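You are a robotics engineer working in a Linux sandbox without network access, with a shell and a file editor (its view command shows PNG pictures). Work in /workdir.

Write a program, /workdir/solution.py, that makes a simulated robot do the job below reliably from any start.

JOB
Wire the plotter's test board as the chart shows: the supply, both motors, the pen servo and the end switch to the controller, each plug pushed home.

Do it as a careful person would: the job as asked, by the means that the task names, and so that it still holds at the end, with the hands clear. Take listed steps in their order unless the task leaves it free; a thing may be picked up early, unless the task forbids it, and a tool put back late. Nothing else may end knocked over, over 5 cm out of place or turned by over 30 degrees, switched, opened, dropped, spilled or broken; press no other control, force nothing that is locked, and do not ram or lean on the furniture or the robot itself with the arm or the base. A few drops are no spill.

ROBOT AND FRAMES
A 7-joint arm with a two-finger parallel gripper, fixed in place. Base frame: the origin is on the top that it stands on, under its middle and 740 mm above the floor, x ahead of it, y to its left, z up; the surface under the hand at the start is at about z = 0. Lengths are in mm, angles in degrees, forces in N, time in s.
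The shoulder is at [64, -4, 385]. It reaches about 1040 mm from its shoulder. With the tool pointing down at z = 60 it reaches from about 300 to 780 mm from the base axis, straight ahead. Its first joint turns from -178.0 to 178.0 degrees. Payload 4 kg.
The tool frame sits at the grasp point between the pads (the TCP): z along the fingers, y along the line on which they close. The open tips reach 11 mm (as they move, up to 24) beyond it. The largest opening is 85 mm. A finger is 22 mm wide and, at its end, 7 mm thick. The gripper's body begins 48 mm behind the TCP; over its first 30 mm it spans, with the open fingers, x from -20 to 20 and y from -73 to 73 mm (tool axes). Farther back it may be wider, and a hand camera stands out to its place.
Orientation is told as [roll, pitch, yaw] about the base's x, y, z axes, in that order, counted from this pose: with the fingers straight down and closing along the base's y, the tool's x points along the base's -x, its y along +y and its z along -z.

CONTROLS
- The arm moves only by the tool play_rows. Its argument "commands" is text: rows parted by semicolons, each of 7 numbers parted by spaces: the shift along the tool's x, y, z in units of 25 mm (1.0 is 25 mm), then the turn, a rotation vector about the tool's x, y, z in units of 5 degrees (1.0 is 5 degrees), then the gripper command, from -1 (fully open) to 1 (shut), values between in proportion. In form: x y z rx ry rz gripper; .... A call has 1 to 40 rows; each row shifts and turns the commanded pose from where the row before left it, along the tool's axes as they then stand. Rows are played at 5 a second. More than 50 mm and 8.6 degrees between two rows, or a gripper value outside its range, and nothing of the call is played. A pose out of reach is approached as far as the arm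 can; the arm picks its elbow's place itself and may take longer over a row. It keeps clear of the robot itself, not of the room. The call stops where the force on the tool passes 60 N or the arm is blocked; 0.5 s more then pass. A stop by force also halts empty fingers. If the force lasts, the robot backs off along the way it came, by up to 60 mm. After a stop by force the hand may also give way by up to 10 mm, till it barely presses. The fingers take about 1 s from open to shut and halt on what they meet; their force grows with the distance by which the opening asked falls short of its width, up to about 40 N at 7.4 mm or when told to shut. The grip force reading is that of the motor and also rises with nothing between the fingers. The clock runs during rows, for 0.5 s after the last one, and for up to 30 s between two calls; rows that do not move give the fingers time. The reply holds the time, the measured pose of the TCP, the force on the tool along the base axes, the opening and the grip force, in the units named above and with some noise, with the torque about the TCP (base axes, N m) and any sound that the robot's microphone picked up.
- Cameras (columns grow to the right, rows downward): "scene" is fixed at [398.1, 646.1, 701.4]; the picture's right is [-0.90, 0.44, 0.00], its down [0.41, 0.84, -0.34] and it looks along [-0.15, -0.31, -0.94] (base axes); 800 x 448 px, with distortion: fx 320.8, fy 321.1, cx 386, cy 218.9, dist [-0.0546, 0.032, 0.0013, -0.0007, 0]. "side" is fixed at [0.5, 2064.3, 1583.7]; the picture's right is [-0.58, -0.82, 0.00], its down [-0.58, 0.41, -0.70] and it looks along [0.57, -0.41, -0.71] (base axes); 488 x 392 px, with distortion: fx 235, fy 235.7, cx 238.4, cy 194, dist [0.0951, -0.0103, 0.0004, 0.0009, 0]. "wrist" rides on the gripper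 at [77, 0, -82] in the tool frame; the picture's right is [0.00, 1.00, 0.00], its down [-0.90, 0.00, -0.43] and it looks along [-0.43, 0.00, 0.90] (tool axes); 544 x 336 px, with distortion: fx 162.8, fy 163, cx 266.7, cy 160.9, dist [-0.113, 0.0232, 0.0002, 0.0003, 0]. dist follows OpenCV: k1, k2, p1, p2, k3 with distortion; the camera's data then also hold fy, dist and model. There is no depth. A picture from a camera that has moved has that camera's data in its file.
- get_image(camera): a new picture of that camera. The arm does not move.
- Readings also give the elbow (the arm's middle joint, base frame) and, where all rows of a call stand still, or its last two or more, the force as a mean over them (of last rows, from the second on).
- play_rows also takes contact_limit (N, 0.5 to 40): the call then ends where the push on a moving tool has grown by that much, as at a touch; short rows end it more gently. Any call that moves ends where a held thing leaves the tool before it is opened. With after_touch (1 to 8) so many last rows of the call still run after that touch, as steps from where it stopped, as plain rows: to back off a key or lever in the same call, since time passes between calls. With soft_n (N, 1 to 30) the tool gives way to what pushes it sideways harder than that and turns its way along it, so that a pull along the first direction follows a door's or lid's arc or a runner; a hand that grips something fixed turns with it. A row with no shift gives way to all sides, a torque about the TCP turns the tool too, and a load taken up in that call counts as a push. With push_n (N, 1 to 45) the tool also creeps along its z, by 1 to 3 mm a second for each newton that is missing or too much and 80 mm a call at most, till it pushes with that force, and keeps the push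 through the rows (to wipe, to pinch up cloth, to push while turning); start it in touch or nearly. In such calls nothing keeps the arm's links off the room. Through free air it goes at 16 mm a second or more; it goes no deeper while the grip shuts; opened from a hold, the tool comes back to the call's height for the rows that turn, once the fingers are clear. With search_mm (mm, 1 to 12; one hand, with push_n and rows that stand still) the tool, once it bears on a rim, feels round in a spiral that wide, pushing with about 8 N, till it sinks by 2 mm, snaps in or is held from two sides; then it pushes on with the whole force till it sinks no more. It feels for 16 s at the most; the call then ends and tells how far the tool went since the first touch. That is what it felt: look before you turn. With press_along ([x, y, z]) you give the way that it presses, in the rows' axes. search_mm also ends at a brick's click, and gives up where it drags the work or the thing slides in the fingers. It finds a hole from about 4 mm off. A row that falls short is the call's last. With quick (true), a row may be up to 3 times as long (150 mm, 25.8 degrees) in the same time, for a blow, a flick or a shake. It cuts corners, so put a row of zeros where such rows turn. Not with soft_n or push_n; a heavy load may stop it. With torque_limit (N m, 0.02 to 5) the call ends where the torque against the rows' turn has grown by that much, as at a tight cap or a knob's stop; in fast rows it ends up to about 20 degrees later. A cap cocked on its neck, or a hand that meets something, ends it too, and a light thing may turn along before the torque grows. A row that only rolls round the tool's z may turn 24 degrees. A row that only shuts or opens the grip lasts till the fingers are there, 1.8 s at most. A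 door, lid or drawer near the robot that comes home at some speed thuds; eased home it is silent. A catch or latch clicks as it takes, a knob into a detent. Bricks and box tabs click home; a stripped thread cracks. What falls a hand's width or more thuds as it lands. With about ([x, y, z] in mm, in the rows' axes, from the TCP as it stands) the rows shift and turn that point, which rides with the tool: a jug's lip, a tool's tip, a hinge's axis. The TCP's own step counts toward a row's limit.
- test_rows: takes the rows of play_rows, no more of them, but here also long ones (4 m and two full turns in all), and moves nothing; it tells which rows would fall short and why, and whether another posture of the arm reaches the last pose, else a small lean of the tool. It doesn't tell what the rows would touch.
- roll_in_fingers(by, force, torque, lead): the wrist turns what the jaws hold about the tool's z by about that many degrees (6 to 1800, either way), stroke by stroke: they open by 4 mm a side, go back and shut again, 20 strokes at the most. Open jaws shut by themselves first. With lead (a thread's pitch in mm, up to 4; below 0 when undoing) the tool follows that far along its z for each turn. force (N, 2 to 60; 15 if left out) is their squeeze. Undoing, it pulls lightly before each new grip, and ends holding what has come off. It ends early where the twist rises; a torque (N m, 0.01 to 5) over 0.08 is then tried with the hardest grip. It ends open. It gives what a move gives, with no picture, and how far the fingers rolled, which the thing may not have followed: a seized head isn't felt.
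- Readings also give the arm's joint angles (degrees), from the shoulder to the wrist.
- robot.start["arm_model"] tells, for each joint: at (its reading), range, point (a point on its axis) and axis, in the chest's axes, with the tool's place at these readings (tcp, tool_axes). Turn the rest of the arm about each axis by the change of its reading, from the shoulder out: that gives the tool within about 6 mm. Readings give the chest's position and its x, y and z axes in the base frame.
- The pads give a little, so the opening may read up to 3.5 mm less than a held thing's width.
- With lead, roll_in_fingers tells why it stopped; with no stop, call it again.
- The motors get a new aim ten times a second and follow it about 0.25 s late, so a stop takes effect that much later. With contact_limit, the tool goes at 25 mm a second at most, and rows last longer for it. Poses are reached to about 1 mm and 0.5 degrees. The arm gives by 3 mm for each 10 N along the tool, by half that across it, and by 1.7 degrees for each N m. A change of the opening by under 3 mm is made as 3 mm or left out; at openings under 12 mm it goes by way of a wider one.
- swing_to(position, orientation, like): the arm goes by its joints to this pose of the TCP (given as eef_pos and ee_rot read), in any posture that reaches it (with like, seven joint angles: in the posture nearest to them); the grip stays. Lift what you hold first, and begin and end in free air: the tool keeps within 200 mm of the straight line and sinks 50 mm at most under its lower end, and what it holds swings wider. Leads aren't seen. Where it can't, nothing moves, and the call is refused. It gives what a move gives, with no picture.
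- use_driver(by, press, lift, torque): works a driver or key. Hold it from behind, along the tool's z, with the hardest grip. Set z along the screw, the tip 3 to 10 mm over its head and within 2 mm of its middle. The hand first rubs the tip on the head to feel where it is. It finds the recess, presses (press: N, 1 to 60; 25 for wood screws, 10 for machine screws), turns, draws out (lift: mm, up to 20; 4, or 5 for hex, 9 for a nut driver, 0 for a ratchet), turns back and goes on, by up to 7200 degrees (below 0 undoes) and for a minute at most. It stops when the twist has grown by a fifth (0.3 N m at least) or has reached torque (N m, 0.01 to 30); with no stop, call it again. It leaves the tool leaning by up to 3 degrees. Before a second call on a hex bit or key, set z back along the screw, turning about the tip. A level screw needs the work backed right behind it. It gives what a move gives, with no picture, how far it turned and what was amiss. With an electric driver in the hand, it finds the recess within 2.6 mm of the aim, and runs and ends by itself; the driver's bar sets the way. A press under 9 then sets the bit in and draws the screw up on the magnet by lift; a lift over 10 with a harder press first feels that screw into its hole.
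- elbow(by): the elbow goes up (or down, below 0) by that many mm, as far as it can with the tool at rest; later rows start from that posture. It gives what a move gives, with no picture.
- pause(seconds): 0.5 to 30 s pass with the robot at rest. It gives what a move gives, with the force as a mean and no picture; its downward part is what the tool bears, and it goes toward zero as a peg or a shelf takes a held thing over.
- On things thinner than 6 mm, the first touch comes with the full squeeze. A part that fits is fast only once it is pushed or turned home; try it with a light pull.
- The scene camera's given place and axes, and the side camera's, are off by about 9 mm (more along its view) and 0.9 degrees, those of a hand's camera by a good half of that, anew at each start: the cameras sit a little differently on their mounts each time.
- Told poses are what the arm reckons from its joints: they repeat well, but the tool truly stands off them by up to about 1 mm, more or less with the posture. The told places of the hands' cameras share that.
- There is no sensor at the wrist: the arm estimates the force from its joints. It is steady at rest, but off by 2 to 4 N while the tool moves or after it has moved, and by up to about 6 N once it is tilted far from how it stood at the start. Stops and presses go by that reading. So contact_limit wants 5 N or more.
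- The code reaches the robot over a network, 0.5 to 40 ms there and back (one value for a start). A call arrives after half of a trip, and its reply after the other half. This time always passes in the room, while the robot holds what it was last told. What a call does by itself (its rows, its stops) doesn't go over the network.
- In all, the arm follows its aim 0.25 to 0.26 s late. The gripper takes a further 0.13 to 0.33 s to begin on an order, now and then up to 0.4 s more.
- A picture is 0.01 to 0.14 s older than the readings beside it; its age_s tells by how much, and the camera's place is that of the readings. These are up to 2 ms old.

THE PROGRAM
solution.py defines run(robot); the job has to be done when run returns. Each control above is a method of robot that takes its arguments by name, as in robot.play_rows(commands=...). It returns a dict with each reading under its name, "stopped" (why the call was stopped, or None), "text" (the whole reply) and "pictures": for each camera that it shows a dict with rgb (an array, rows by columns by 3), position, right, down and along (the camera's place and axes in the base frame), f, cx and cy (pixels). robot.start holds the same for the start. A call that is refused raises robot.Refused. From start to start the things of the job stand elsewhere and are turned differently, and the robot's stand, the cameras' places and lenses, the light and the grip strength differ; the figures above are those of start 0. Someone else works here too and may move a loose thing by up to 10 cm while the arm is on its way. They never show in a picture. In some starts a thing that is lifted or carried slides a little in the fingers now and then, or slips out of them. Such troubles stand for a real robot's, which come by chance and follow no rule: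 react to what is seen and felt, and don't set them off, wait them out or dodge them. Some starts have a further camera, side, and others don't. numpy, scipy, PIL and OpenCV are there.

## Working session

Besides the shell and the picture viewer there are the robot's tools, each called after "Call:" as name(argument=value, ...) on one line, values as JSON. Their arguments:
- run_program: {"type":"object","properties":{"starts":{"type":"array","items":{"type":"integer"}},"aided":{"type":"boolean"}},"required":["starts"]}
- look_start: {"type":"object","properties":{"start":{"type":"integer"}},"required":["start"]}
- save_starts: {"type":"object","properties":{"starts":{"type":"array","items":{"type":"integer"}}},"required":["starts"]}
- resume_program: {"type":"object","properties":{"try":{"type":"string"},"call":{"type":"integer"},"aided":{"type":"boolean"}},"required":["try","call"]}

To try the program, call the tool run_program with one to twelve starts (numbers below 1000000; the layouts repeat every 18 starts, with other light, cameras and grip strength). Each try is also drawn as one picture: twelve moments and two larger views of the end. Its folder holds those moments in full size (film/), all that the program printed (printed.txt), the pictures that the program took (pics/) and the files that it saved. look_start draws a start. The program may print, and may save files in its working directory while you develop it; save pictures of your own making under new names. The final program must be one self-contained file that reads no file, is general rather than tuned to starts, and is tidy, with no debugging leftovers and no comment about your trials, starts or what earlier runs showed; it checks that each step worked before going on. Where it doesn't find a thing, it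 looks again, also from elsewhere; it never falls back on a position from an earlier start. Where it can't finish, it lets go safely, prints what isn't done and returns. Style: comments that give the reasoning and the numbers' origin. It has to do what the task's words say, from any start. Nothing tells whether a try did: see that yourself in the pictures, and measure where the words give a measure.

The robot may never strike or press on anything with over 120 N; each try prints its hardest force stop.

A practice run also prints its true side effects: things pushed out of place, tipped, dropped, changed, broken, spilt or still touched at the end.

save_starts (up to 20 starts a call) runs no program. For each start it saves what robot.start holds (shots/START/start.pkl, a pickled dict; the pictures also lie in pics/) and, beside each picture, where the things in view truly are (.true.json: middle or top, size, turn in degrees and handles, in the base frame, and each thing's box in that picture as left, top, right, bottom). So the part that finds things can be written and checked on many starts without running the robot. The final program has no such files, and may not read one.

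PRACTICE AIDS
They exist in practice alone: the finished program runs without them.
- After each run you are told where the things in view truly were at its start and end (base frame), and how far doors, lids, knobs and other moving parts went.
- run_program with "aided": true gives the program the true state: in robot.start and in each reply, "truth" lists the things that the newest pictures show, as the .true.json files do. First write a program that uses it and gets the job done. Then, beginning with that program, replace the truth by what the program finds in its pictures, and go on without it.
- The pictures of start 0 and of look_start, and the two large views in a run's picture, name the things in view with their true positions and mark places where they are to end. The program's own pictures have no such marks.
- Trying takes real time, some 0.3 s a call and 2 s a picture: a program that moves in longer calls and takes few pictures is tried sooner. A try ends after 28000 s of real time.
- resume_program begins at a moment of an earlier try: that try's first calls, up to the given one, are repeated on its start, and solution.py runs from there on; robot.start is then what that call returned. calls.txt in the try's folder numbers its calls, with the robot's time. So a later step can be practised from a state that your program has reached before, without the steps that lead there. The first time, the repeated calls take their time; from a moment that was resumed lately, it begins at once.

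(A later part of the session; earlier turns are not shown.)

Call:
run_program(starts=[5,8,9,10,12,14,17,2,11,25,18,33], aided=true)

```text
start 5: the program ran to its end; ended at 1228 s after 842 calls; force stops 0; side effects: none; picture: runs/013_start5/film.png
truly, at the start (base frame, mm): black lead middle [534.0, 5.0, 3.0]; black plug middle [470.0, -83.0, 7.0], turned 131.0 degrees; black plug middle [434.0, -36.0, 7.0], turned 128.0 degrees; red lead middle [797.0, -231.0, 4.0]; red plug middle [785.0, -337.0, 7.0], turned 160.0 degrees; red plug middle [730.0, -316.0, 7.0], turned 156.0 degrees; blue lead middle [488.0, 132.0, 3.0]; blue plug middle [417.0, 51.0, 7.0], turned 123.0 degrees; blue plug middle [385.0, 101.0, 7.0], turned 123.0 degrees; orange lead middle [711.0, -236.0, 3.0]; orange plug middle [628.0, -303.0, 7.0], turned 112.0 degrees; orange plug middle [603.0, -249.0, 7.0], turned 112.0 degrees; green lead middle [537.0, -29.0, 4.0]; green plug middle [549.0, -135.0, 7.0], turned 167.0 degrees; green plug middle [489.0, -126.0, 7.0], turned 169.0 degrees; wiring chart middle [225.0, -342.0, 133.0], turned 145.0 degrees
truly, at the end (base frame, mm): black lead middle [651.0, -239.0, 17.0]; black plug middle [691.0, -327.0, 8.0], turned 137.0 degrees; black plug middle [637.0, -160.0, 8.0], turned 93.0 degrees; red lead middle [632.0, -222.0, 21.0]; red plug middle [606.0, -334.0, 42.0], turned 135.0 degrees; red plug middle [518.0, -246.0, 42.0], turned 135.0 degrees; blue lead middle [502.0, -96.0, 22.0]; blue plug middle [489.0, -218.0, 42.0], turned 135.0 degrees; blue plug middle [380.0, -108.0, 42.0], turned 135.0 degrees; orange lead middle [464.0, -65.0, 21.0]; orange plug middle [461.0, -189.0, 42.0], turned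 135.0 degrees; orange plug middle [330.0, -59.0, 42.0], turned 135.0 degrees; green lead middle [416.0, -24.0, 24.0]; green plug middle [433.0, -161.0, 42.0], turned 136.0 degrees; green plug middle [282.0, -9.0, 42.0], turned 131.0 degrees; wiring chart middle [225.0, -342.0, 133.0], turned 145.0 degrees
Not done: no plug is home in supply, controller POWER.
real 1559

start 8: the program ran to its end; ended at 879 s after 614 calls; force stops 0; side effects: none; picture: runs/013_start8/film.png
truly, at the start (base frame, mm): black lead middle [299.0, 375.0, 3.0]; black plug middle [375.0, 305.0, 7.0], turned -153.0 degrees; black plug middle [327.0, 264.0, 7.0], turned -156.0 degrees; red lead middle [728.0, 403.0, 3.0]; red plug middle [776.0, 300.0, 7.0], turned -164.0 degrees; red plug middle [725.0, 304.0, 7.0], turned -163.0 degrees; blue lead middle [262.0, 378.0, 5.0]; blue plug middle [268.0, 272.0, 7.0], turned 166.0 degrees; blue plug middle [213.0, 282.0, 7.0], turned 167.0 degrees; orange lead middle [639.0, 340.0, 3.0]; orange plug middle [664.0, 237.0, 7.0], turned 180.0 degrees; orange plug middle [603.0, 237.0, 7.0], turned 175.0 degrees; green lead middle [559.0, 341.0, 3.0]; green plug middle [566.0, 233.0, 7.0], turned 167.0 degrees; green plug middle [508.0, 246.0, 7.0], turned 167.0 degrees; wiring chart middle [463.0, -50.0, 133.0], turned -179.0 degrees
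truly, at the end (base frame, mm): black lead middle [678.0, 282.0, 22.0]; black plug middle [770.0, 192.0, 42.0], turned -180.0 degrees; black plug middle [580.0, 192.0, 41.0], turned -180.0 degrees; red lead middle [604.0, 279.0, 35.0]; red plug middle [665.0, 192.0, 42.0], turned 180.0 degrees; red plug middle [541.0, 193.0, 42.0], turned 177.0 degrees; blue lead middle [426.0, 265.0, 51.0]; blue plug middle [500.0, 194.0, 43.0], turned 178.0 degrees; blue plug middle [345.0, 192.0, 42.0], turned 179.0 degrees; orange lead middle [368.0, 284.0, 24.0]; orange plug middle [460.0, 192.0, 42.0], turned -180.0 degrees; orange plug middle [275.0, 192.0, 42.0], turned 180.0 degrees; green lead middle [314.0, 277.0, 25.0]; green plug middle [420.0, 192.0, 42.0], turned -180.0 degrees; green plug middle [205.0, 192.0, 42.0], turned 180.0 degrees; wiring chart middle [463.0, -50.0, 133.0], turned -179.0 degrees
All ten plugs are home.
real 1079

start 9: the program ran to its end; ended at 581 s after 411 calls; force stops 0; side effects: none; picture: runs/013_start9/film.png
truly, at the start (base frame, mm): black lead middle [500.0, 171.0, 3.0]; black plug middle [500.0, 63.0, 7.0], turned 163.0 degrees; black plug middle [442.0, 79.0, 7.0], turned 164.0 degrees; red lead middle [760.0, -60.0, 3.0]; red plug middle [760.0, -168.0, 7.0], turned 164.0 degrees; red plug middle [703.0, -151.0, 7.0], turned 164.0 degrees; blue lead middle [487.0, 243.0, 3.0]; blue plug middle [435.0, 148.0, 7.0], turned 134.0 degrees; blue plug middle [392.0, 191.0, 7.0], turned 135.0 degrees; orange lead middle [667.0, -98.0, 3.0]; orange plug middle [625.0, -197.0, 7.0], turned 141.0 degrees; orange plug middle [579.0, -160.0, 7.0], turned 141.0 degrees; green lead middle [539.0, 11.0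, 3.0]; green plug middle [480.0, -79.0, 7.0], turned 130.0 degrees; green plug middle [441.0, -33.0, 7.0], turned 130.0 degrees
truly, at the end (base frame, mm): black lead middle [642.0, -171.0, 26.0]; black plug middle [645.0, -303.0, 42.0], turned 135.0 degrees; black plug middle [510.0, -168.0, 42.0], turned 135.0 degrees; red lead middle [596.0, -114.0, 22.0]; red plug middle [571.0, -228.0, 42.0], turned 135.0 degrees; red plug middle [482.0, -140.0, 42.0], turned 135.0 degrees; blue lead middle [467.0, 10.0, 22.0]; blue plug middle [454.0, -112.0, 42.0], turned 135.0 degrees; blue plug middle [344.0, -2.0, 42.0], turned 135.0 degrees; orange lead middle [426.0, 47.0, 23.0]; orange plug middle [426.0, -83.0, 42.0], turned 135.0 degrees; orange plug middle [295.0, 48.0, 41.0], turned 135.0 degrees; green lead middle [382.0, 82.0, 24.0]; green plug middle [397.0, -54.0, 42.0], turned 138.0 degrees; green plug middle [246.0, 97.0, 42.0], turned 134.0 degrees; wiring chart middle [321.0, -351.0, 133.0], turned 142.0 degrees
All ten plugs are home.
real 654

start 10: the program ran to its end; ended at 704 s after 479 calls; force stops 0; side effects: none; picture: runs/013_start10/film.png
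truly, at the start (base frame, mm): black lead middle [534.0, -364.0, 3.0]; black plug middle [431.0, -395.0, 7.0], turned 90.0 degrees; black plug middle [430.0, -335.0, 7.0], turned 90.0 degrees; red lead middle [446.0, -581.0, 3.0]; red plug middle [379.0, -665.0, 7.0], turned 125.0 degrees; red plug middle [344.0, -616.0, 7.0], turned 125.0 degrees; blue lead middle [517.0, -144.0, 3.0]; blue plug middle [422.0, -195.0, 7.0], turned 102.0 degrees; blue plug middle [410.0, -136.0, 7.0], turned 102.0 degrees; orange lead middle [489.0, -476.0, 3.0]; orange plug middle [404.0, -543.0, 7.0], turned 112.0 degrees; orange plug middle [382.0, -488.0, 7.0], turned 112.0 degrees; green lead middle [459.0, -366.0, 9.0]; green plug middle [362.0, -410.0, 7.0], turned 96.0 degrees; green plug middle [355.0, -351.0, 7.0], turned 96.0 degrees
truly, at the end (base frame, mm): black lead middle [382.0, -576.0, 23.0]; black plug middle [291.0, -670.0, 42.0], turned 90.0 degrees; black plug middle [291.0, -480.0, 42.0], turned 90.0 degrees; red lead middle [388.0, -502.0, 19.0]; red plug middle [294.0, -565.0, 43.0], turned 92.0 degrees; red plug middle [292.0, -440.0, 42.0], turned 90.0 degrees; blue lead middle [384.0, -308.0, 25.0]; blue plug middle [292.0, -400.0, 42.0], turned 90.0 degrees; blue plug middle [292.0, -245.0, 42.0], turned 90.0 degrees; orange lead middle [382.0, -274.0, 23.0]; orange plug middle [292.0, -360.0, 42.0], turned 90.0 degrees; orange plug middle [292.0, -175.0, 42.0], turned 89.0 degrees; green lead middle [377.0, -211.0, 25.0]; green plug middle [292.0, -320.0, 42.0], turned 90.0 degrees; green plug middle [292.0, -105.0, 41.0], turned 89.0 degrees; wiring chart middle [37.0, -451.0, 133.0], turned 79.0 degrees
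All ten plugs are home.
real 778

start 12: the program ran to its end; ended at 761 s after 517 calls; force stops 0; side effects: none; picture: runs/013_start12/film.png
truly, at the start (base frame, mm): black lead middle [628.0, -72.0, 3.0]; black plug middle [542.0, -120.0, 7.0], turned 102.0 degrees; black plug middle [524.0, -102.0, 7.0], turned 115.0 degrees; red lead middle [826.0, -316.0, 3.0]; red plug middle [761.0, -402.0, 7.0], turned 127.0 degrees; red plug middle [725.0, -354.0, 7.0], turned 127.0 degrees; blue lead middle [392.0, 72.0, 3.0]; blue plug middle [346.0, -26.0, 7.0], turned 139.0 degrees; blue plug middle [301.0, 13.0, 7.0], turned 139.0 degrees; orange lead middle [672.0, -286.0, 3.0]; orange plug middle [620.0, -380.0, 7.0], turned 135.0 degrees; orange plug middle [578.0, -337.0, 7.0], turned 135.0 degrees; green lead middle [613.0, -182.0, 3.0]; green plug middle [537.0, -259.0, 7.0], turned 118.0 degrees; green plug middle [509.0, -206.0, 7.0], turned 122.0 degrees
truly, at the end (base frame, mm): black lead middle [642.0, -313.0, 24.0]; black plug middle [645.0, -444.0, 42.0], turned 135.0 degrees; black plug middle [510.0, -310.0, 42.0], turned 135.0 degrees; red lead middle [596.0, -258.0, 19.0]; red plug middle [571.0, -369.0, 42.0], turned 135.0 degrees; red plug middle [482.0, -281.0, 42.0], turned 135.0 degrees; blue lead middle [468.0, -132.0, 22.0]; blue plug middle [454.0, -253.0, 42.0], turned 135.0 degrees; blue plug middle [345.0, -143.0, 42.0], turned 135.0 degrees; orange lead middle [407.0, -115.0, 54.0]; orange plug middle [426.0, -224.0, 42.0], turned 135.0 degrees; orange plug middle [295.0, -94.0, 43.0], turned 135.0 degrees; green lead middle [378.0, -77.0, 55.0]; green plug middle [399.0, -194.0, 42.0], turned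 138.0 degrees; green plug middle [248.0, -43.0, 42.0], turned 132.0 degrees; wiring chart middle [209.0, -367.0, 133.0], turned 129.0 degrees
All ten plugs are home.
real 918

start 14: the program ran to its end; ended at 625 s after 418 calls; force stops 0; side effects: none; picture: runs/013_start14/film.png
truly, at the start (base frame, mm): black lead middle [549.0, -83.0, 3.0]; black plug middle [489.0, -172.0, 7.0], turned 131.0 degrees; black plug middle [450.0, -126.0, 7.0], turned 131.0 degrees; red lead middle [759.0, -285.0, 3.0]; red plug middle [742.0, -392.0, 7.0], turned 155.0 degrees; red plug middle [688.0, -366.0, 7.0], turned 155.0 degrees; blue lead middle [569.0, 90.0, 2.0]; blue plug middle [513.0, -3.0, 7.0], turned 132.0 degrees; blue plug middle [472.0, 42.0, 7.0], turned 132.0 degrees; orange lead middle [697.0, -158.0, 3.0]; orange plug middle [694.0, -266.0, 7.0], turned 163.0 degrees; orange plug middle [637.0, -248.0, 7.0], turned 163.0 degrees; green lead middle [589.0, -38.0, 4.0]; green plug middle [577.0, -142.0, 7.0], turned 156.0 degrees; green plug middle [523.0, -125.0, 7.0], turned 156.0 degrees; wiring chart middle [240.0, -363.0, 133.0], turned 128.0 degrees
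truly, at the end (base frame, mm): black lead middle [678.0, -279.0, 23.0]; black plug middle [680.0, -409.0, 42.0], turned 135.0 degrees; black plug middle [546.0, -274.0, 42.0], turned 135.0 degrees; red lead middle [630.0, -221.0, 18.0]; red plug middle [607.0, -333.0, 41.0], turned 136.0 degrees; red plug middle [518.0, -246.0, 42.0], turned 135.0 degrees; blue lead middle [503.0, -95.0, 25.0]; blue plug middle [490.0, -218.0, 42.0], turned 135.0 degrees; blue plug middle [380.0, -108.0, 42.0], turned 135.0 degrees; orange lead middle [461.0, -58.0, 28.0]; orange plug middle [461.0, -189.0, 43.0], turned 136.0 degrees; orange plug middle [330.0, -59.0, 42.0], turned 135.0 degrees; green lead middle [493.0, -75.0, 12.0]; green plug middle [433.0, -161.0, 42.0], turned 135.0 degrees; green plug middle [433.0, -148.0, 7.0], turned 158.0 degrees; wiring chart middle [240.0, -363.0, 133.0], turned 128.0 degrees
Not done: no plug is home in end switch.
real 699

start 17: the program ran to its end; ended at 708 s after 479 calls; force stops 0; side effects: none; picture: runs/013_start17/film.png
truly, at the start (base frame, mm): black lead middle [571.0, -1.0, 3.0]; black plug middle [504.0, -86.0, 7.0], turned 126.0 degrees; black plug middle [469.0, -37.0, 7.0], turned 126.0 degrees; red lead middle [790.0, -196.0, 3.0]; red plug middle [799.0, -303.0, 7.0], turned 169.0 degrees; red plug middle [740.0, -291.0, 7.0], turned 169.0 degrees; blue lead middle [504.0, 114.0, 3.0]; blue plug middle [453.0, 19.0, 7.0], turned 135.0 degrees; blue plug middle [410.0, 61.0, 7.0], turned 135.0 degrees; orange lead middle [659.0, -19.0, 3.0]; orange plug middle [660.0, -127.0, 7.0], turned 164.0 degrees; orange plug middle [602.0, -111.0, 7.0], turned 164.0 degrees; green lead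 middle [613.0, -92.0, 3.0]; green plug middle [559.0, -172.0, 7.0], turned 139.0 degrees; green plug middle [514.0, -132.0, 7.0], turned 139.0 degrees; wiring chart middle [275.0, -364.0, 133.0], turned 132.0 degrees
truly, at the end (base frame, mm): black lead middle [679.0, -277.0, 31.0]; black plug middle [680.0, -409.0, 43.0], turned 135.0 degrees; black plug middle [546.0, -275.0, 42.0], turned 135.0 degrees; red lead middle [620.0, -212.0, 24.0]; red plug middle [606.0, -334.0, 42.0], turned 137.0 degrees; red plug middle [518.0, -246.0, 42.0], turned 135.0 degrees; blue lead middle [502.0, -96.0, 22.0]; blue plug middle [489.0, -218.0, 42.0], turned 135.0 degrees; blue plug middle [380.0, -108.0, 42.0], turned 135.0 degrees; orange lead middle [461.0, -59.0, 24.0]; orange plug middle [461.0, -189.0, 42.0], turned 135.0 degrees; orange plug middle [330.0, -59.0, 42.0], turned 135.0 degrees; green lead middle [418.0, -33.0, 28.0]; green plug middle [433.0, -161.0, 42.0], turned 135.0 degrees; green plug middle [281.0, -9.0, 42.0], turned 135.0 degrees; wiring chart middle [275.0, -364.0, 133.0], turned 132.0 degrees
All ten plugs are home.
real 798

start 2: the program ran to its end; ended at 629 s after 425 calls; force stops 0; side effects: none; picture: runs/013_start2/film.png
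truly, at the start (base frame, mm): black lead middle [572.0, 39.0, 3.0]; black plug middle [533.0, -62.0, 7.0], turned 143.0 degrees; black plug middle [485.0, -25.0, 7.0], turned 143.0 degrees; red lead middle [895.0, -204.0, 3.0]; red plug middle [830.0, -290.0, 7.0], turned 126.0 degrees; red plug middle [794.0, -242.0, 7.0], turned 126.0 degrees; blue lead middle [577.0, 140.0, 2.0]; blue plug middle [483.0, 87.0, 7.0], turned 103.0 degrees; blue plug middle [469.0, 146.0, 7.0], turned 103.0 degrees; orange lead middle [789.0, -175.0, 3.0]; orange plug middle [692.0, -223.0, 7.0], turned 100.0 degrees; orange plug middle [682.0, -163.0, 7.0], turned 100.0 degrees; green lead middle [625.0, -33.0, 3.0]; green plug middle [617.0, -141.0, 7.0], turned 159.0 degrees; green plug middle [560.0, -119.0, 7.0], turned 159.0 degrees; wiring chart middle [316.0, -315.0, 133.0], turned 130.0 degrees
truly, at the end (base frame, mm): black lead middle [715.0, -244.0, 27.0]; black plug middle [715.0, -373.0, 42.0], turned 135.0 degrees; black plug middle [581.0, -239.0, 42.0], turned 135.0 degrees; red lead middle [667.0, -185.0, 22.0]; red plug middle [641.0, -299.0, 42.0], turned 135.0 degrees; red plug middle [553.0, -210.0, 42.0], turned 135.0 degrees; blue lead middle [538.0, -60.0, 22.0]; blue plug middle [525.0, -182.0, 42.0], turned 135.0 degrees; blue plug middle [415.0, -73.0, 42.0], turned 135.0 degrees; orange lead middle [496.0, -24.0, 26.0]; orange plug middle [497.0, -154.0, 43.0], turned 136.0 degrees; orange plug middle [366.0, -23.0, 42.0], turned 135.0 degrees; green lead middle [452.0, 10.0, 23.0]; green plug middle [468.0, -126.0, 42.0], turned 135.0 degrees; green plug middle [316.0, 26.0, 42.0], turned 135.0 degrees; wiring chart middle [316.0, -315.0,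 133.0], turned 130.0 degrees
All ten plugs are home.
real 709

start 11: the program ran to its end; ended at 649 s after 447 calls; force stops 0; side effects: none; picture: runs/013_start11/film.png
truly, at the start (base frame, mm): black lead middle [312.0, 472.0, 3.0]; black plug middle [343.0, 368.0, 7.0], turned 180.0 degrees; black plug middle [283.0, 368.0, 7.0], turned 180.0 degrees; red lead middle [668.0, 524.0, 3.0]; red plug middle [708.0, 423.0, 7.0], turned -175.0 degrees; red plug middle [648.0, 418.0, 7.0], turned -175.0 degrees; blue lead middle [198.0, 462.0, 3.0]; blue plug middle [194.0, 354.0, 7.0], turned 161.0 degrees; blue plug middle [137.0, 374.0, 7.0], turned 161.0 degrees; orange lead middle [575.0, 526.0, 3.0]; orange plug middle [583.0, 419.0, 7.0], turned 168.0 degrees; orange plug middle [524.0, 431.0, 7.0], turned 168.0 degrees; green lead middle [436.0, 468.0, 3.0]; green plug middle [481.0, 370.0, 7.0], turned -172.0 degrees; green plug middle [422.0, 361.0, 7.0], turned -172.0 degrees; wiring chart middle [390.0, 18.0, 133.0], turned 179.0 degrees
truly, at the end (base frame, mm): black lead middle [625.0, 383.0, 27.0]; black plug middle [720.0, 292.0, 42.0], turned -180.0 degrees; black plug middle [530.0, 292.0, 42.0], turned 180.0 degrees; red lead middle [553.0, 390.0, 22.0]; red plug middle [615.0, 292.0, 42.0], turned -180.0 degrees; red plug middle [490.0, 292.0, 42.0], turned 180.0 degrees; blue lead middle [373.0, 387.0, 23.0]; blue plug middle [450.0, 292.0, 42.0], turned -180.0 degrees; blue plug middle [295.0, 292.0, 42.0], turned 180.0 degrees; orange lead middle [318.0, 383.0, 22.0]; orange plug middle [410.0, 292.0, 42.0], turned -180.0 degrees; orange plug middle [225.0, 292.0, 42.0], turned 180.0 degrees; green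 lead middle [263.0, 377.0, 24.0]; green plug middle [370.0, 292.0, 43.0], turned -180.0 degrees; green plug middle [155.0, 292.0, 42.0], turned 180.0 degrees; wiring chart middle [390.0, 18.0, 133.0], turned 179.0 degrees
All ten plugs are home.
real 690

start 25: the program ran to its end; ended at 623 s after 433 calls; force stops 0; side effects: none; picture: runs/013_start25/film.png
truly, at the start (base frame, mm): black lead middle [383.0, 421.0, 3.0]; black plug middle [406.0, 315.0, 7.0], turned 176.0 degrees; black plug middle [346.0, 319.0, 7.0], turned 176.0 degrees; red lead middle [847.0, 381.0, 3.0]; red plug middle [835.0, 273.0, 7.0], turned 158.0 degrees; red plug middle [780.0, 296.0, 7.0], turned 158.0 degrees; blue lead middle [255.0, 381.0, 3.0]; blue plug middle [251.0, 273.0, 7.0], turned 162.0 degrees; blue plug middle [194.0, 292.0, 7.0], turned 162.0 degrees; orange lead middle [667.0, 332.0, 3.0]; orange plug middle [662.0, 224.0, 7.0], turned 161.0 degrees; orange plug middle [605.0, 243.0, 7.0], turned 161.0 degrees; green lead middle [460.0, 356.0, 3.0]; green plug middle [503.0, 257.0, 7.0], turned -173.0 degrees; green plug middle [443.0, 250.0, 7.0], turned -173.0 degrees
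truly, at the end (base frame, mm): black lead middle [675.0, 283.0, 26.0]; black plug middle [770.0, 192.0, 42.0], turned -180.0 degrees; black plug middle [580.0, 192.0, 42.0], turned 180.0 degrees; red lead middle [600.0, 291.0, 22.0]; red plug middle [664.0, 193.0, 42.0], turned -177.0 degrees; red plug middle [540.0, 192.0, 42.0], turned 180.0 degrees; blue lead middle [423.0, 287.0, 22.0]; blue plug middle [500.0, 192.0, 42.0], turned -180.0 degrees; blue plug middle [345.0, 192.0, 42.0], turned 180.0 degrees; orange lead middle [368.0, 283.0, 22.0]; orange plug middle [460.0, 192.0, 42.0], turned -180.0 degrees; orange plug middle [275.0, 192.0, 42.0], turned 180.0 degrees; green lead middle [313.0, 277.0, 24.0]; green plug middle [420.0, 192.0, 43.0], turned -179.0 degrees; green plug middle [205.0, 192.0, 42.0], turned 180.0 degrees; wiring chart middle [376.0, -59.0, 133.0], turned 180.0 degrees
All ten plugs are home.
real 691

start 18: the program ran to its end; ended at 2663 s after 1826 calls; force stops 0; side effects: none; picture: runs/013_start18/film.png
truly, at the start (base frame, mm): black lead middle [464.0, 360.0, 3.0]; black plug middle [449.0, 253.0, 7.0], turned 157.0 degrees; black plug middle [394.0, 278.0, 7.0], turned 156.0 degrees; red lead middle [759.0, 460.0, 2.0]; red plug middle [768.0, 353.0, 7.0], turned 168.0 degrees; red plug middle [709.0, 365.0, 7.0], turned 168.0 degrees; blue lead middle [313.0, 353.0, 3.0]; blue plug middle [280.0, 250.0, 7.0], turned 146.0 degrees; blue plug middle [230.0, 284.0, 7.0], turned 146.0 degrees; orange lead middle [740.0, 331.0, 3.0]; orange plug middle [714.0, 226.0, 7.0], turned 150.0 degrees; orange plug middle [662.0, 256.0, 7.0], turned 150.0 degrees; green lead middle [526.0, 379.0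, 4.0]; green plug middle [549.0, 274.0, 7.0], turned 177.0 degrees; green plug middle [491.0, 278.0, 7.0], turned 177.0 degrees; wiring chart middle [505.0, -66.0, 133.0], turned -170.0 degrees
truly, at the end (base frame, mm): black lead middle [633.0, 252.0, 38.0]; black plug middle [769.0, 193.0, 42.0], turned -175.0 degrees; black plug middle [579.0, 193.0, 42.0], turned -177.0 degrees; red lead middle [631.0, 232.0, 27.0]; red plug middle [665.0, 192.0, 42.0], turned 0.0 degrees; red plug middle [540.0, 192.0, 42.0], turned 0.0 degrees; blue lead middle [463.0, 279.0, 23.0]; blue plug middle [502.0, 194.0, 42.0], turned 173.0 degrees; blue plug middle [365.0, 305.0, 8.0], turned -152.0 degrees; orange lead middle [418.0, 282.0, 32.0]; orange plug middle [287.0, 325.0, 10.0], turned 137.0 degrees; orange plug middle [472.0, 261.0, 12.0], turned -50.0 degrees; green lead middle [312.0, 276.0, 20.0]; green plug middle [420.0, 193.0, 41.0], turned -179.0 degrees; green plug middle [205.0, 192.0, 42.0], turned 179.0 degrees; wiring chart middle [505.0, -66.0, 133.0], turned -170.0 degrees
Not done: no plug is home in controller PEN, motor B, pen servo.
real 3825

start 33: the program ran to its end; ended at 1204 s after 810 calls; force stops 0; side effects: none; picture: runs/013_start33/film.png
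truly, at the start (base frame, mm): black lead middle [437.0, -310.0, 3.0]; black plug middle [347.0, -336.0, 7.0], turned 110.0 degrees; black plug middle [327.0, -280.0, 7.0], turned 110.0 degrees; red lead middle [557.0, -706.0, 2.0]; red plug middle [474.0, -776.0, 7.0], turned 114.0 degrees; red plug middle [450.0, -721.0, 7.0], turned 114.0 degrees; blue lead middle [581.0, -233.0, -1.0]; blue plug middle [487.0, -285.0, 7.0], turned 102.0 degrees; blue plug middle [474.0, -226.0, 7.0], turned 102.0 degrees; orange lead middle [461.0, -668.0, 3.0]; orange plug middle [354.0, -695.0, 7.0], turned 83.0 degrees; orange plug middle [362.0, -636.0, 7.0], turned 83.0 degrees; green lead middle [470.0, -462.0, 3.0]; green plug middle [391.0, -535.0, 7.0], turned 116.0 degrees; green plug middle [364.0, -482.0, 7.0], turned 116.0 degrees; wiring chart middle [9.0, -476.0, 133.0], turned 93.0 degrees
truly, at the end (base frame, mm): black lead middle [412.0, -732.0, 17.0]; black plug middle [291.0, -770.0, 42.0], turned 91.0 degrees; black plug middle [382.0, -606.0, 9.0], turned -58.0 degrees; red lead middle [391.0, -602.0, 24.0]; red plug middle [292.0, -665.0, 42.0], turned 90.0 degrees; red plug middle [292.0, -540.0, 42.0], turned 90.0 degrees; blue lead middle [358.0, -433.0, 74.0]; blue plug middle [293.0, -500.0, 43.0], turned 88.0 degrees; blue plug middle [293.0, -347.0, 42.0], turned 84.0 degrees; orange lead middle [383.0, -364.0, 22.0]; orange plug middle [292.0, -460.0, 42.0], turned 90.0 degrees; orange plug middle [292.0, -275.0, 42.0], turned 90.0 degrees; green lead middle [377.0, -309.0, 23.0]; green plug middle [292.0, -419.0, 42.0], turned 95.0 degrees; green plug middle [292.0, -205.0, 42.0], turned 89.0 degrees; wiring chart middle [9.0, -476.0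, 133.0], turned 93.0 degrees
Not done: no plug is home in controller POWER.
real 1559
```

```bash
cd /workdir && ls && ls runs | tail -40 && wc -l src/*.py && python3 summ.py 013
```

```text
__pycache__
ba0.py
ba1.py
ba8.pkl
build.py
data.py
dev.py
ed.py
exp.py
lib.py
main.py
meas.py
mkset.py
mont.py
old
ov.py
pics
reach.py
runs
rv.py
set1.pkl
shots
solution.py
solution_dev.py
src
start0
summ.py
sv.py
t2.py
t3.py
t4.py
tdet.py
teval.pkl
teval.py
tilt.py
tplan.py
tshow.py
v
007_start14
007_start17
007_start2
007_start3
007_start4
007_start5
007_start6
007_start7
007_start9
008_start11
009_start1
009_start10
009_start11
009_start13
009_start15
009_start6
010_start6
011_start6
012_start0
012_start1
012_start11
012_start13
012_start15
012_start2
012_start3
012_start4
012_start6
012_start7
013_start10
013_start11
013_start12
013_start14
013_start17
013_start18
013_start2
013_start25
013_start33
013_start5
013_start8
013_start9
  284 src/a_core.py
  161 src/b_board.py
  248 src/c_plugs.py
  266 src/d_hands.py
  299 src/e_plan.py
 1258 total
013_start2 626s Kpv Kpv Gpv G(0,-4,0).+ G.r+@116 B.+ B.+ Kp~v O.+ O~.r+@248 R(-20,12,0).+ R(0,-16,0)~.+ Kpv K.+ K(0,4,0).+ seat x-0.8..0.8 s7.4
013_start5 1225s Bpv Kpv Kpv Kp~v G(0,-12,0).+ G.+ O.+ O.+ R(20,-8,0)~.+ R(0,-12,0)~.+ Kph~[empty]@288 Kp~[empty]@311 Kp~[empty]@330 Kp~v Kp~v K[FAIL]v@395 Bpv B.+ B~.+ K[FAIL]v@499 K~[FAIL]v@530 K[FAIL]v@561 K[FAIL]v@592 K~[FAIL]v@623 K[FAIL]v@654 K[FAIL]v@685 K~[FAIL]v@716 K[FAIL]v@747 K[FAIL]v@778 K~[FAIL]v@809
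013_start8 876s Kpv Kpv Gpv Kpv Gpv B.+ B.+ Kpv Gpv G.+ G(20,-12,0)v G(0,-8,0).+ O.+ O.+ R(-20,4,0).+ R(0,-8,0)~.+ Kpv K(0,4,0).+ K~[empty]@488 K~[FAIL]v@503 K~[FAIL]v@534 K.r.+@561 seat x-1.8..0.6 s8.4
013_start9 578s Kpv G(0,-12,0)~.+ G.+ B~.+ B.+ Kp~v Kp~v O(0,-8,0).+ O~.+ R.+ R.+ Kpv K.+ K(0,-20,0).+ seat x-0.8..0.2 s8.0
013_start10 700s Bpv Bpv G(0,-4,0).+ <search (black)>@124 G~.r+@124 Kp~v Kpv B.+ <search (black)>@245 B~.+ O.+ O.+ R.+ R(0,-4,0).+ Kp~v K~.+ K.+ seat x-2.6..1.0 s7.6
013_start11 646s Kpv Kpv Bpv Gpv G.+ G.+ O.+ O.+ R(0,4,0).+ R(0,-12,0)~.+ Kpv K(0,4,0).+ K~.+ Bpv B.+ B~.+ seat x-1.2..0.8 s7.6
013_start12 758s Bpv Gpv G(0,-20,0).+ G.+ Kp~v Kpv Opv O(0,-4,0).+ O.+ R(0,16,0).+ R(0,-8,0).+ Kp~v K.+ K[FAIL]v@355 K.+ B.+ B~[FAIL]v@440 <search (blue)>@483 B.+ seat x-2.0..1.0 s7.8
013_start14 622s Kpv G.+ G@71 G@75 G@79 G@83 Kpv B~.+ B.+ O.+ O~.+ R(0,-12,0)~.+ R(0,-8,0).+ Kpv K~.+ K(0,-8,0)[FAIL]v@330 K.+ G@384 G@388 G@392 G@396 G@400 G@404 G@408 G@412
013_start17 705s Gpv Gpv R(20,-8,0).+ R(0,-12,0).+ Kpv K.r+@157 K.+ Gpv B.+ B.+ O.+ O~[empty]@344 O~.+ Gpv G~.r+@416 G(0,-12,0).+ seat x-0.8..0.8 s8.3
013_start18 2659s Kpv Kpv Gpv Kpv B.+ B.+ Gp~v G.+ <search (black)>@241 G(0,-8,0).r+@241 Opv R~[empty]@301 R~[empty]@320 R~[empty]@339 R~[empty]@356 O(-20,-16,0)~.+ <free_hand >@421 seat x-0.8..0.6 s-6.8 Kp~v K~{pop None}.+@461 seat x-1.0..0.6 s-10.0 <search (red)>@512 B(-20,-7,20)v <search (red)>@551 B[FAIL]v@551 B[FAIL]v@578 <search (red)>@621 B~[FAIL]v@621 <search (red)>@664 B[FAIL]v@664 <search (red)>@707 K(0,4,0).r.+@707 <search (red)>@770 O~.r+@770 <search (orange,red)>@818 B[empty]@818 <search (orange,red)>@847 Oh{pop None}(-200,-7,5)~v@847 seat x-1.6..1.2 s-7.2 <search (blue,red)>@896 O~[FAIL]v@896 O[FAIL]v@927 O~[FAIL]v@958 O[FAIL]v@989 B[FAIL]v@1020 B[FAIL]v@1053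 <search (orange)>@1096 B[FAIL]v@1096 R~[empty]@1137 <search (orange)>@1166 R[empty]@1166 <search (orange)>@1195 R~[FAIL]v@1195 O~[FAIL]v@1228 <search (orange)>@1271 O~[FAIL]v@1271 <search (orange)>@1314 R[FAIL]v@1314 <search (orange)>@1357 B~[empty]@1357 <search (orange)>@1388 O~[FAIL]v@1388 <search (orange)>@1431 O[FAIL]v@1431 <search (orange)>@1474 B[FAIL]v@1474 B[FAIL]v@1513 B~[empty]@1544 O~[FAIL]v@1563 <search (orange)>@1606 O~[FAIL]v@1606 <search (orange)>@1649 O[FAIL]v@1649 <search (orange)>@1692 O[FAIL]v@1692 <search (orange,blue)>@1735 R~.+ <search (orange,blue)>@1780 R.+ <search (orange,blue)>@1824
013_start25 620s Kpv Bpv G(0,-8,0).+ G.+ Kpv O.+ O.+ R(-20,16,0).+ R.+ Kpv K(0,4,0).+ K~.+ Bpv B.+ B~.+ seat x-1.2..1.0 s4.6
013_start33 1201s Kpv Kp~[empty]@43 Kp~v Gpv G.+ G.+ B~.+ B~.+ Kp~v Kp~[empty]@238 Kpv O.+ O~.+ <free_hand >@343 R(0,-14,20)v R.+ R(0,-28,0)v R.r+@422 Kpv K(0,4,0).+ <free_hand >@518 K~[FAIL]v@523 K~[FAIL]v@550 K[FAIL]v@577 K[FAIL]v@604 K~[FAIL]v@631 K~[empty]@658 K[FAIL]v@673 K~[FAIL]v@700 K[FAIL]v@727 K[FAIL]v@754 K~[FAIL]v@781
```

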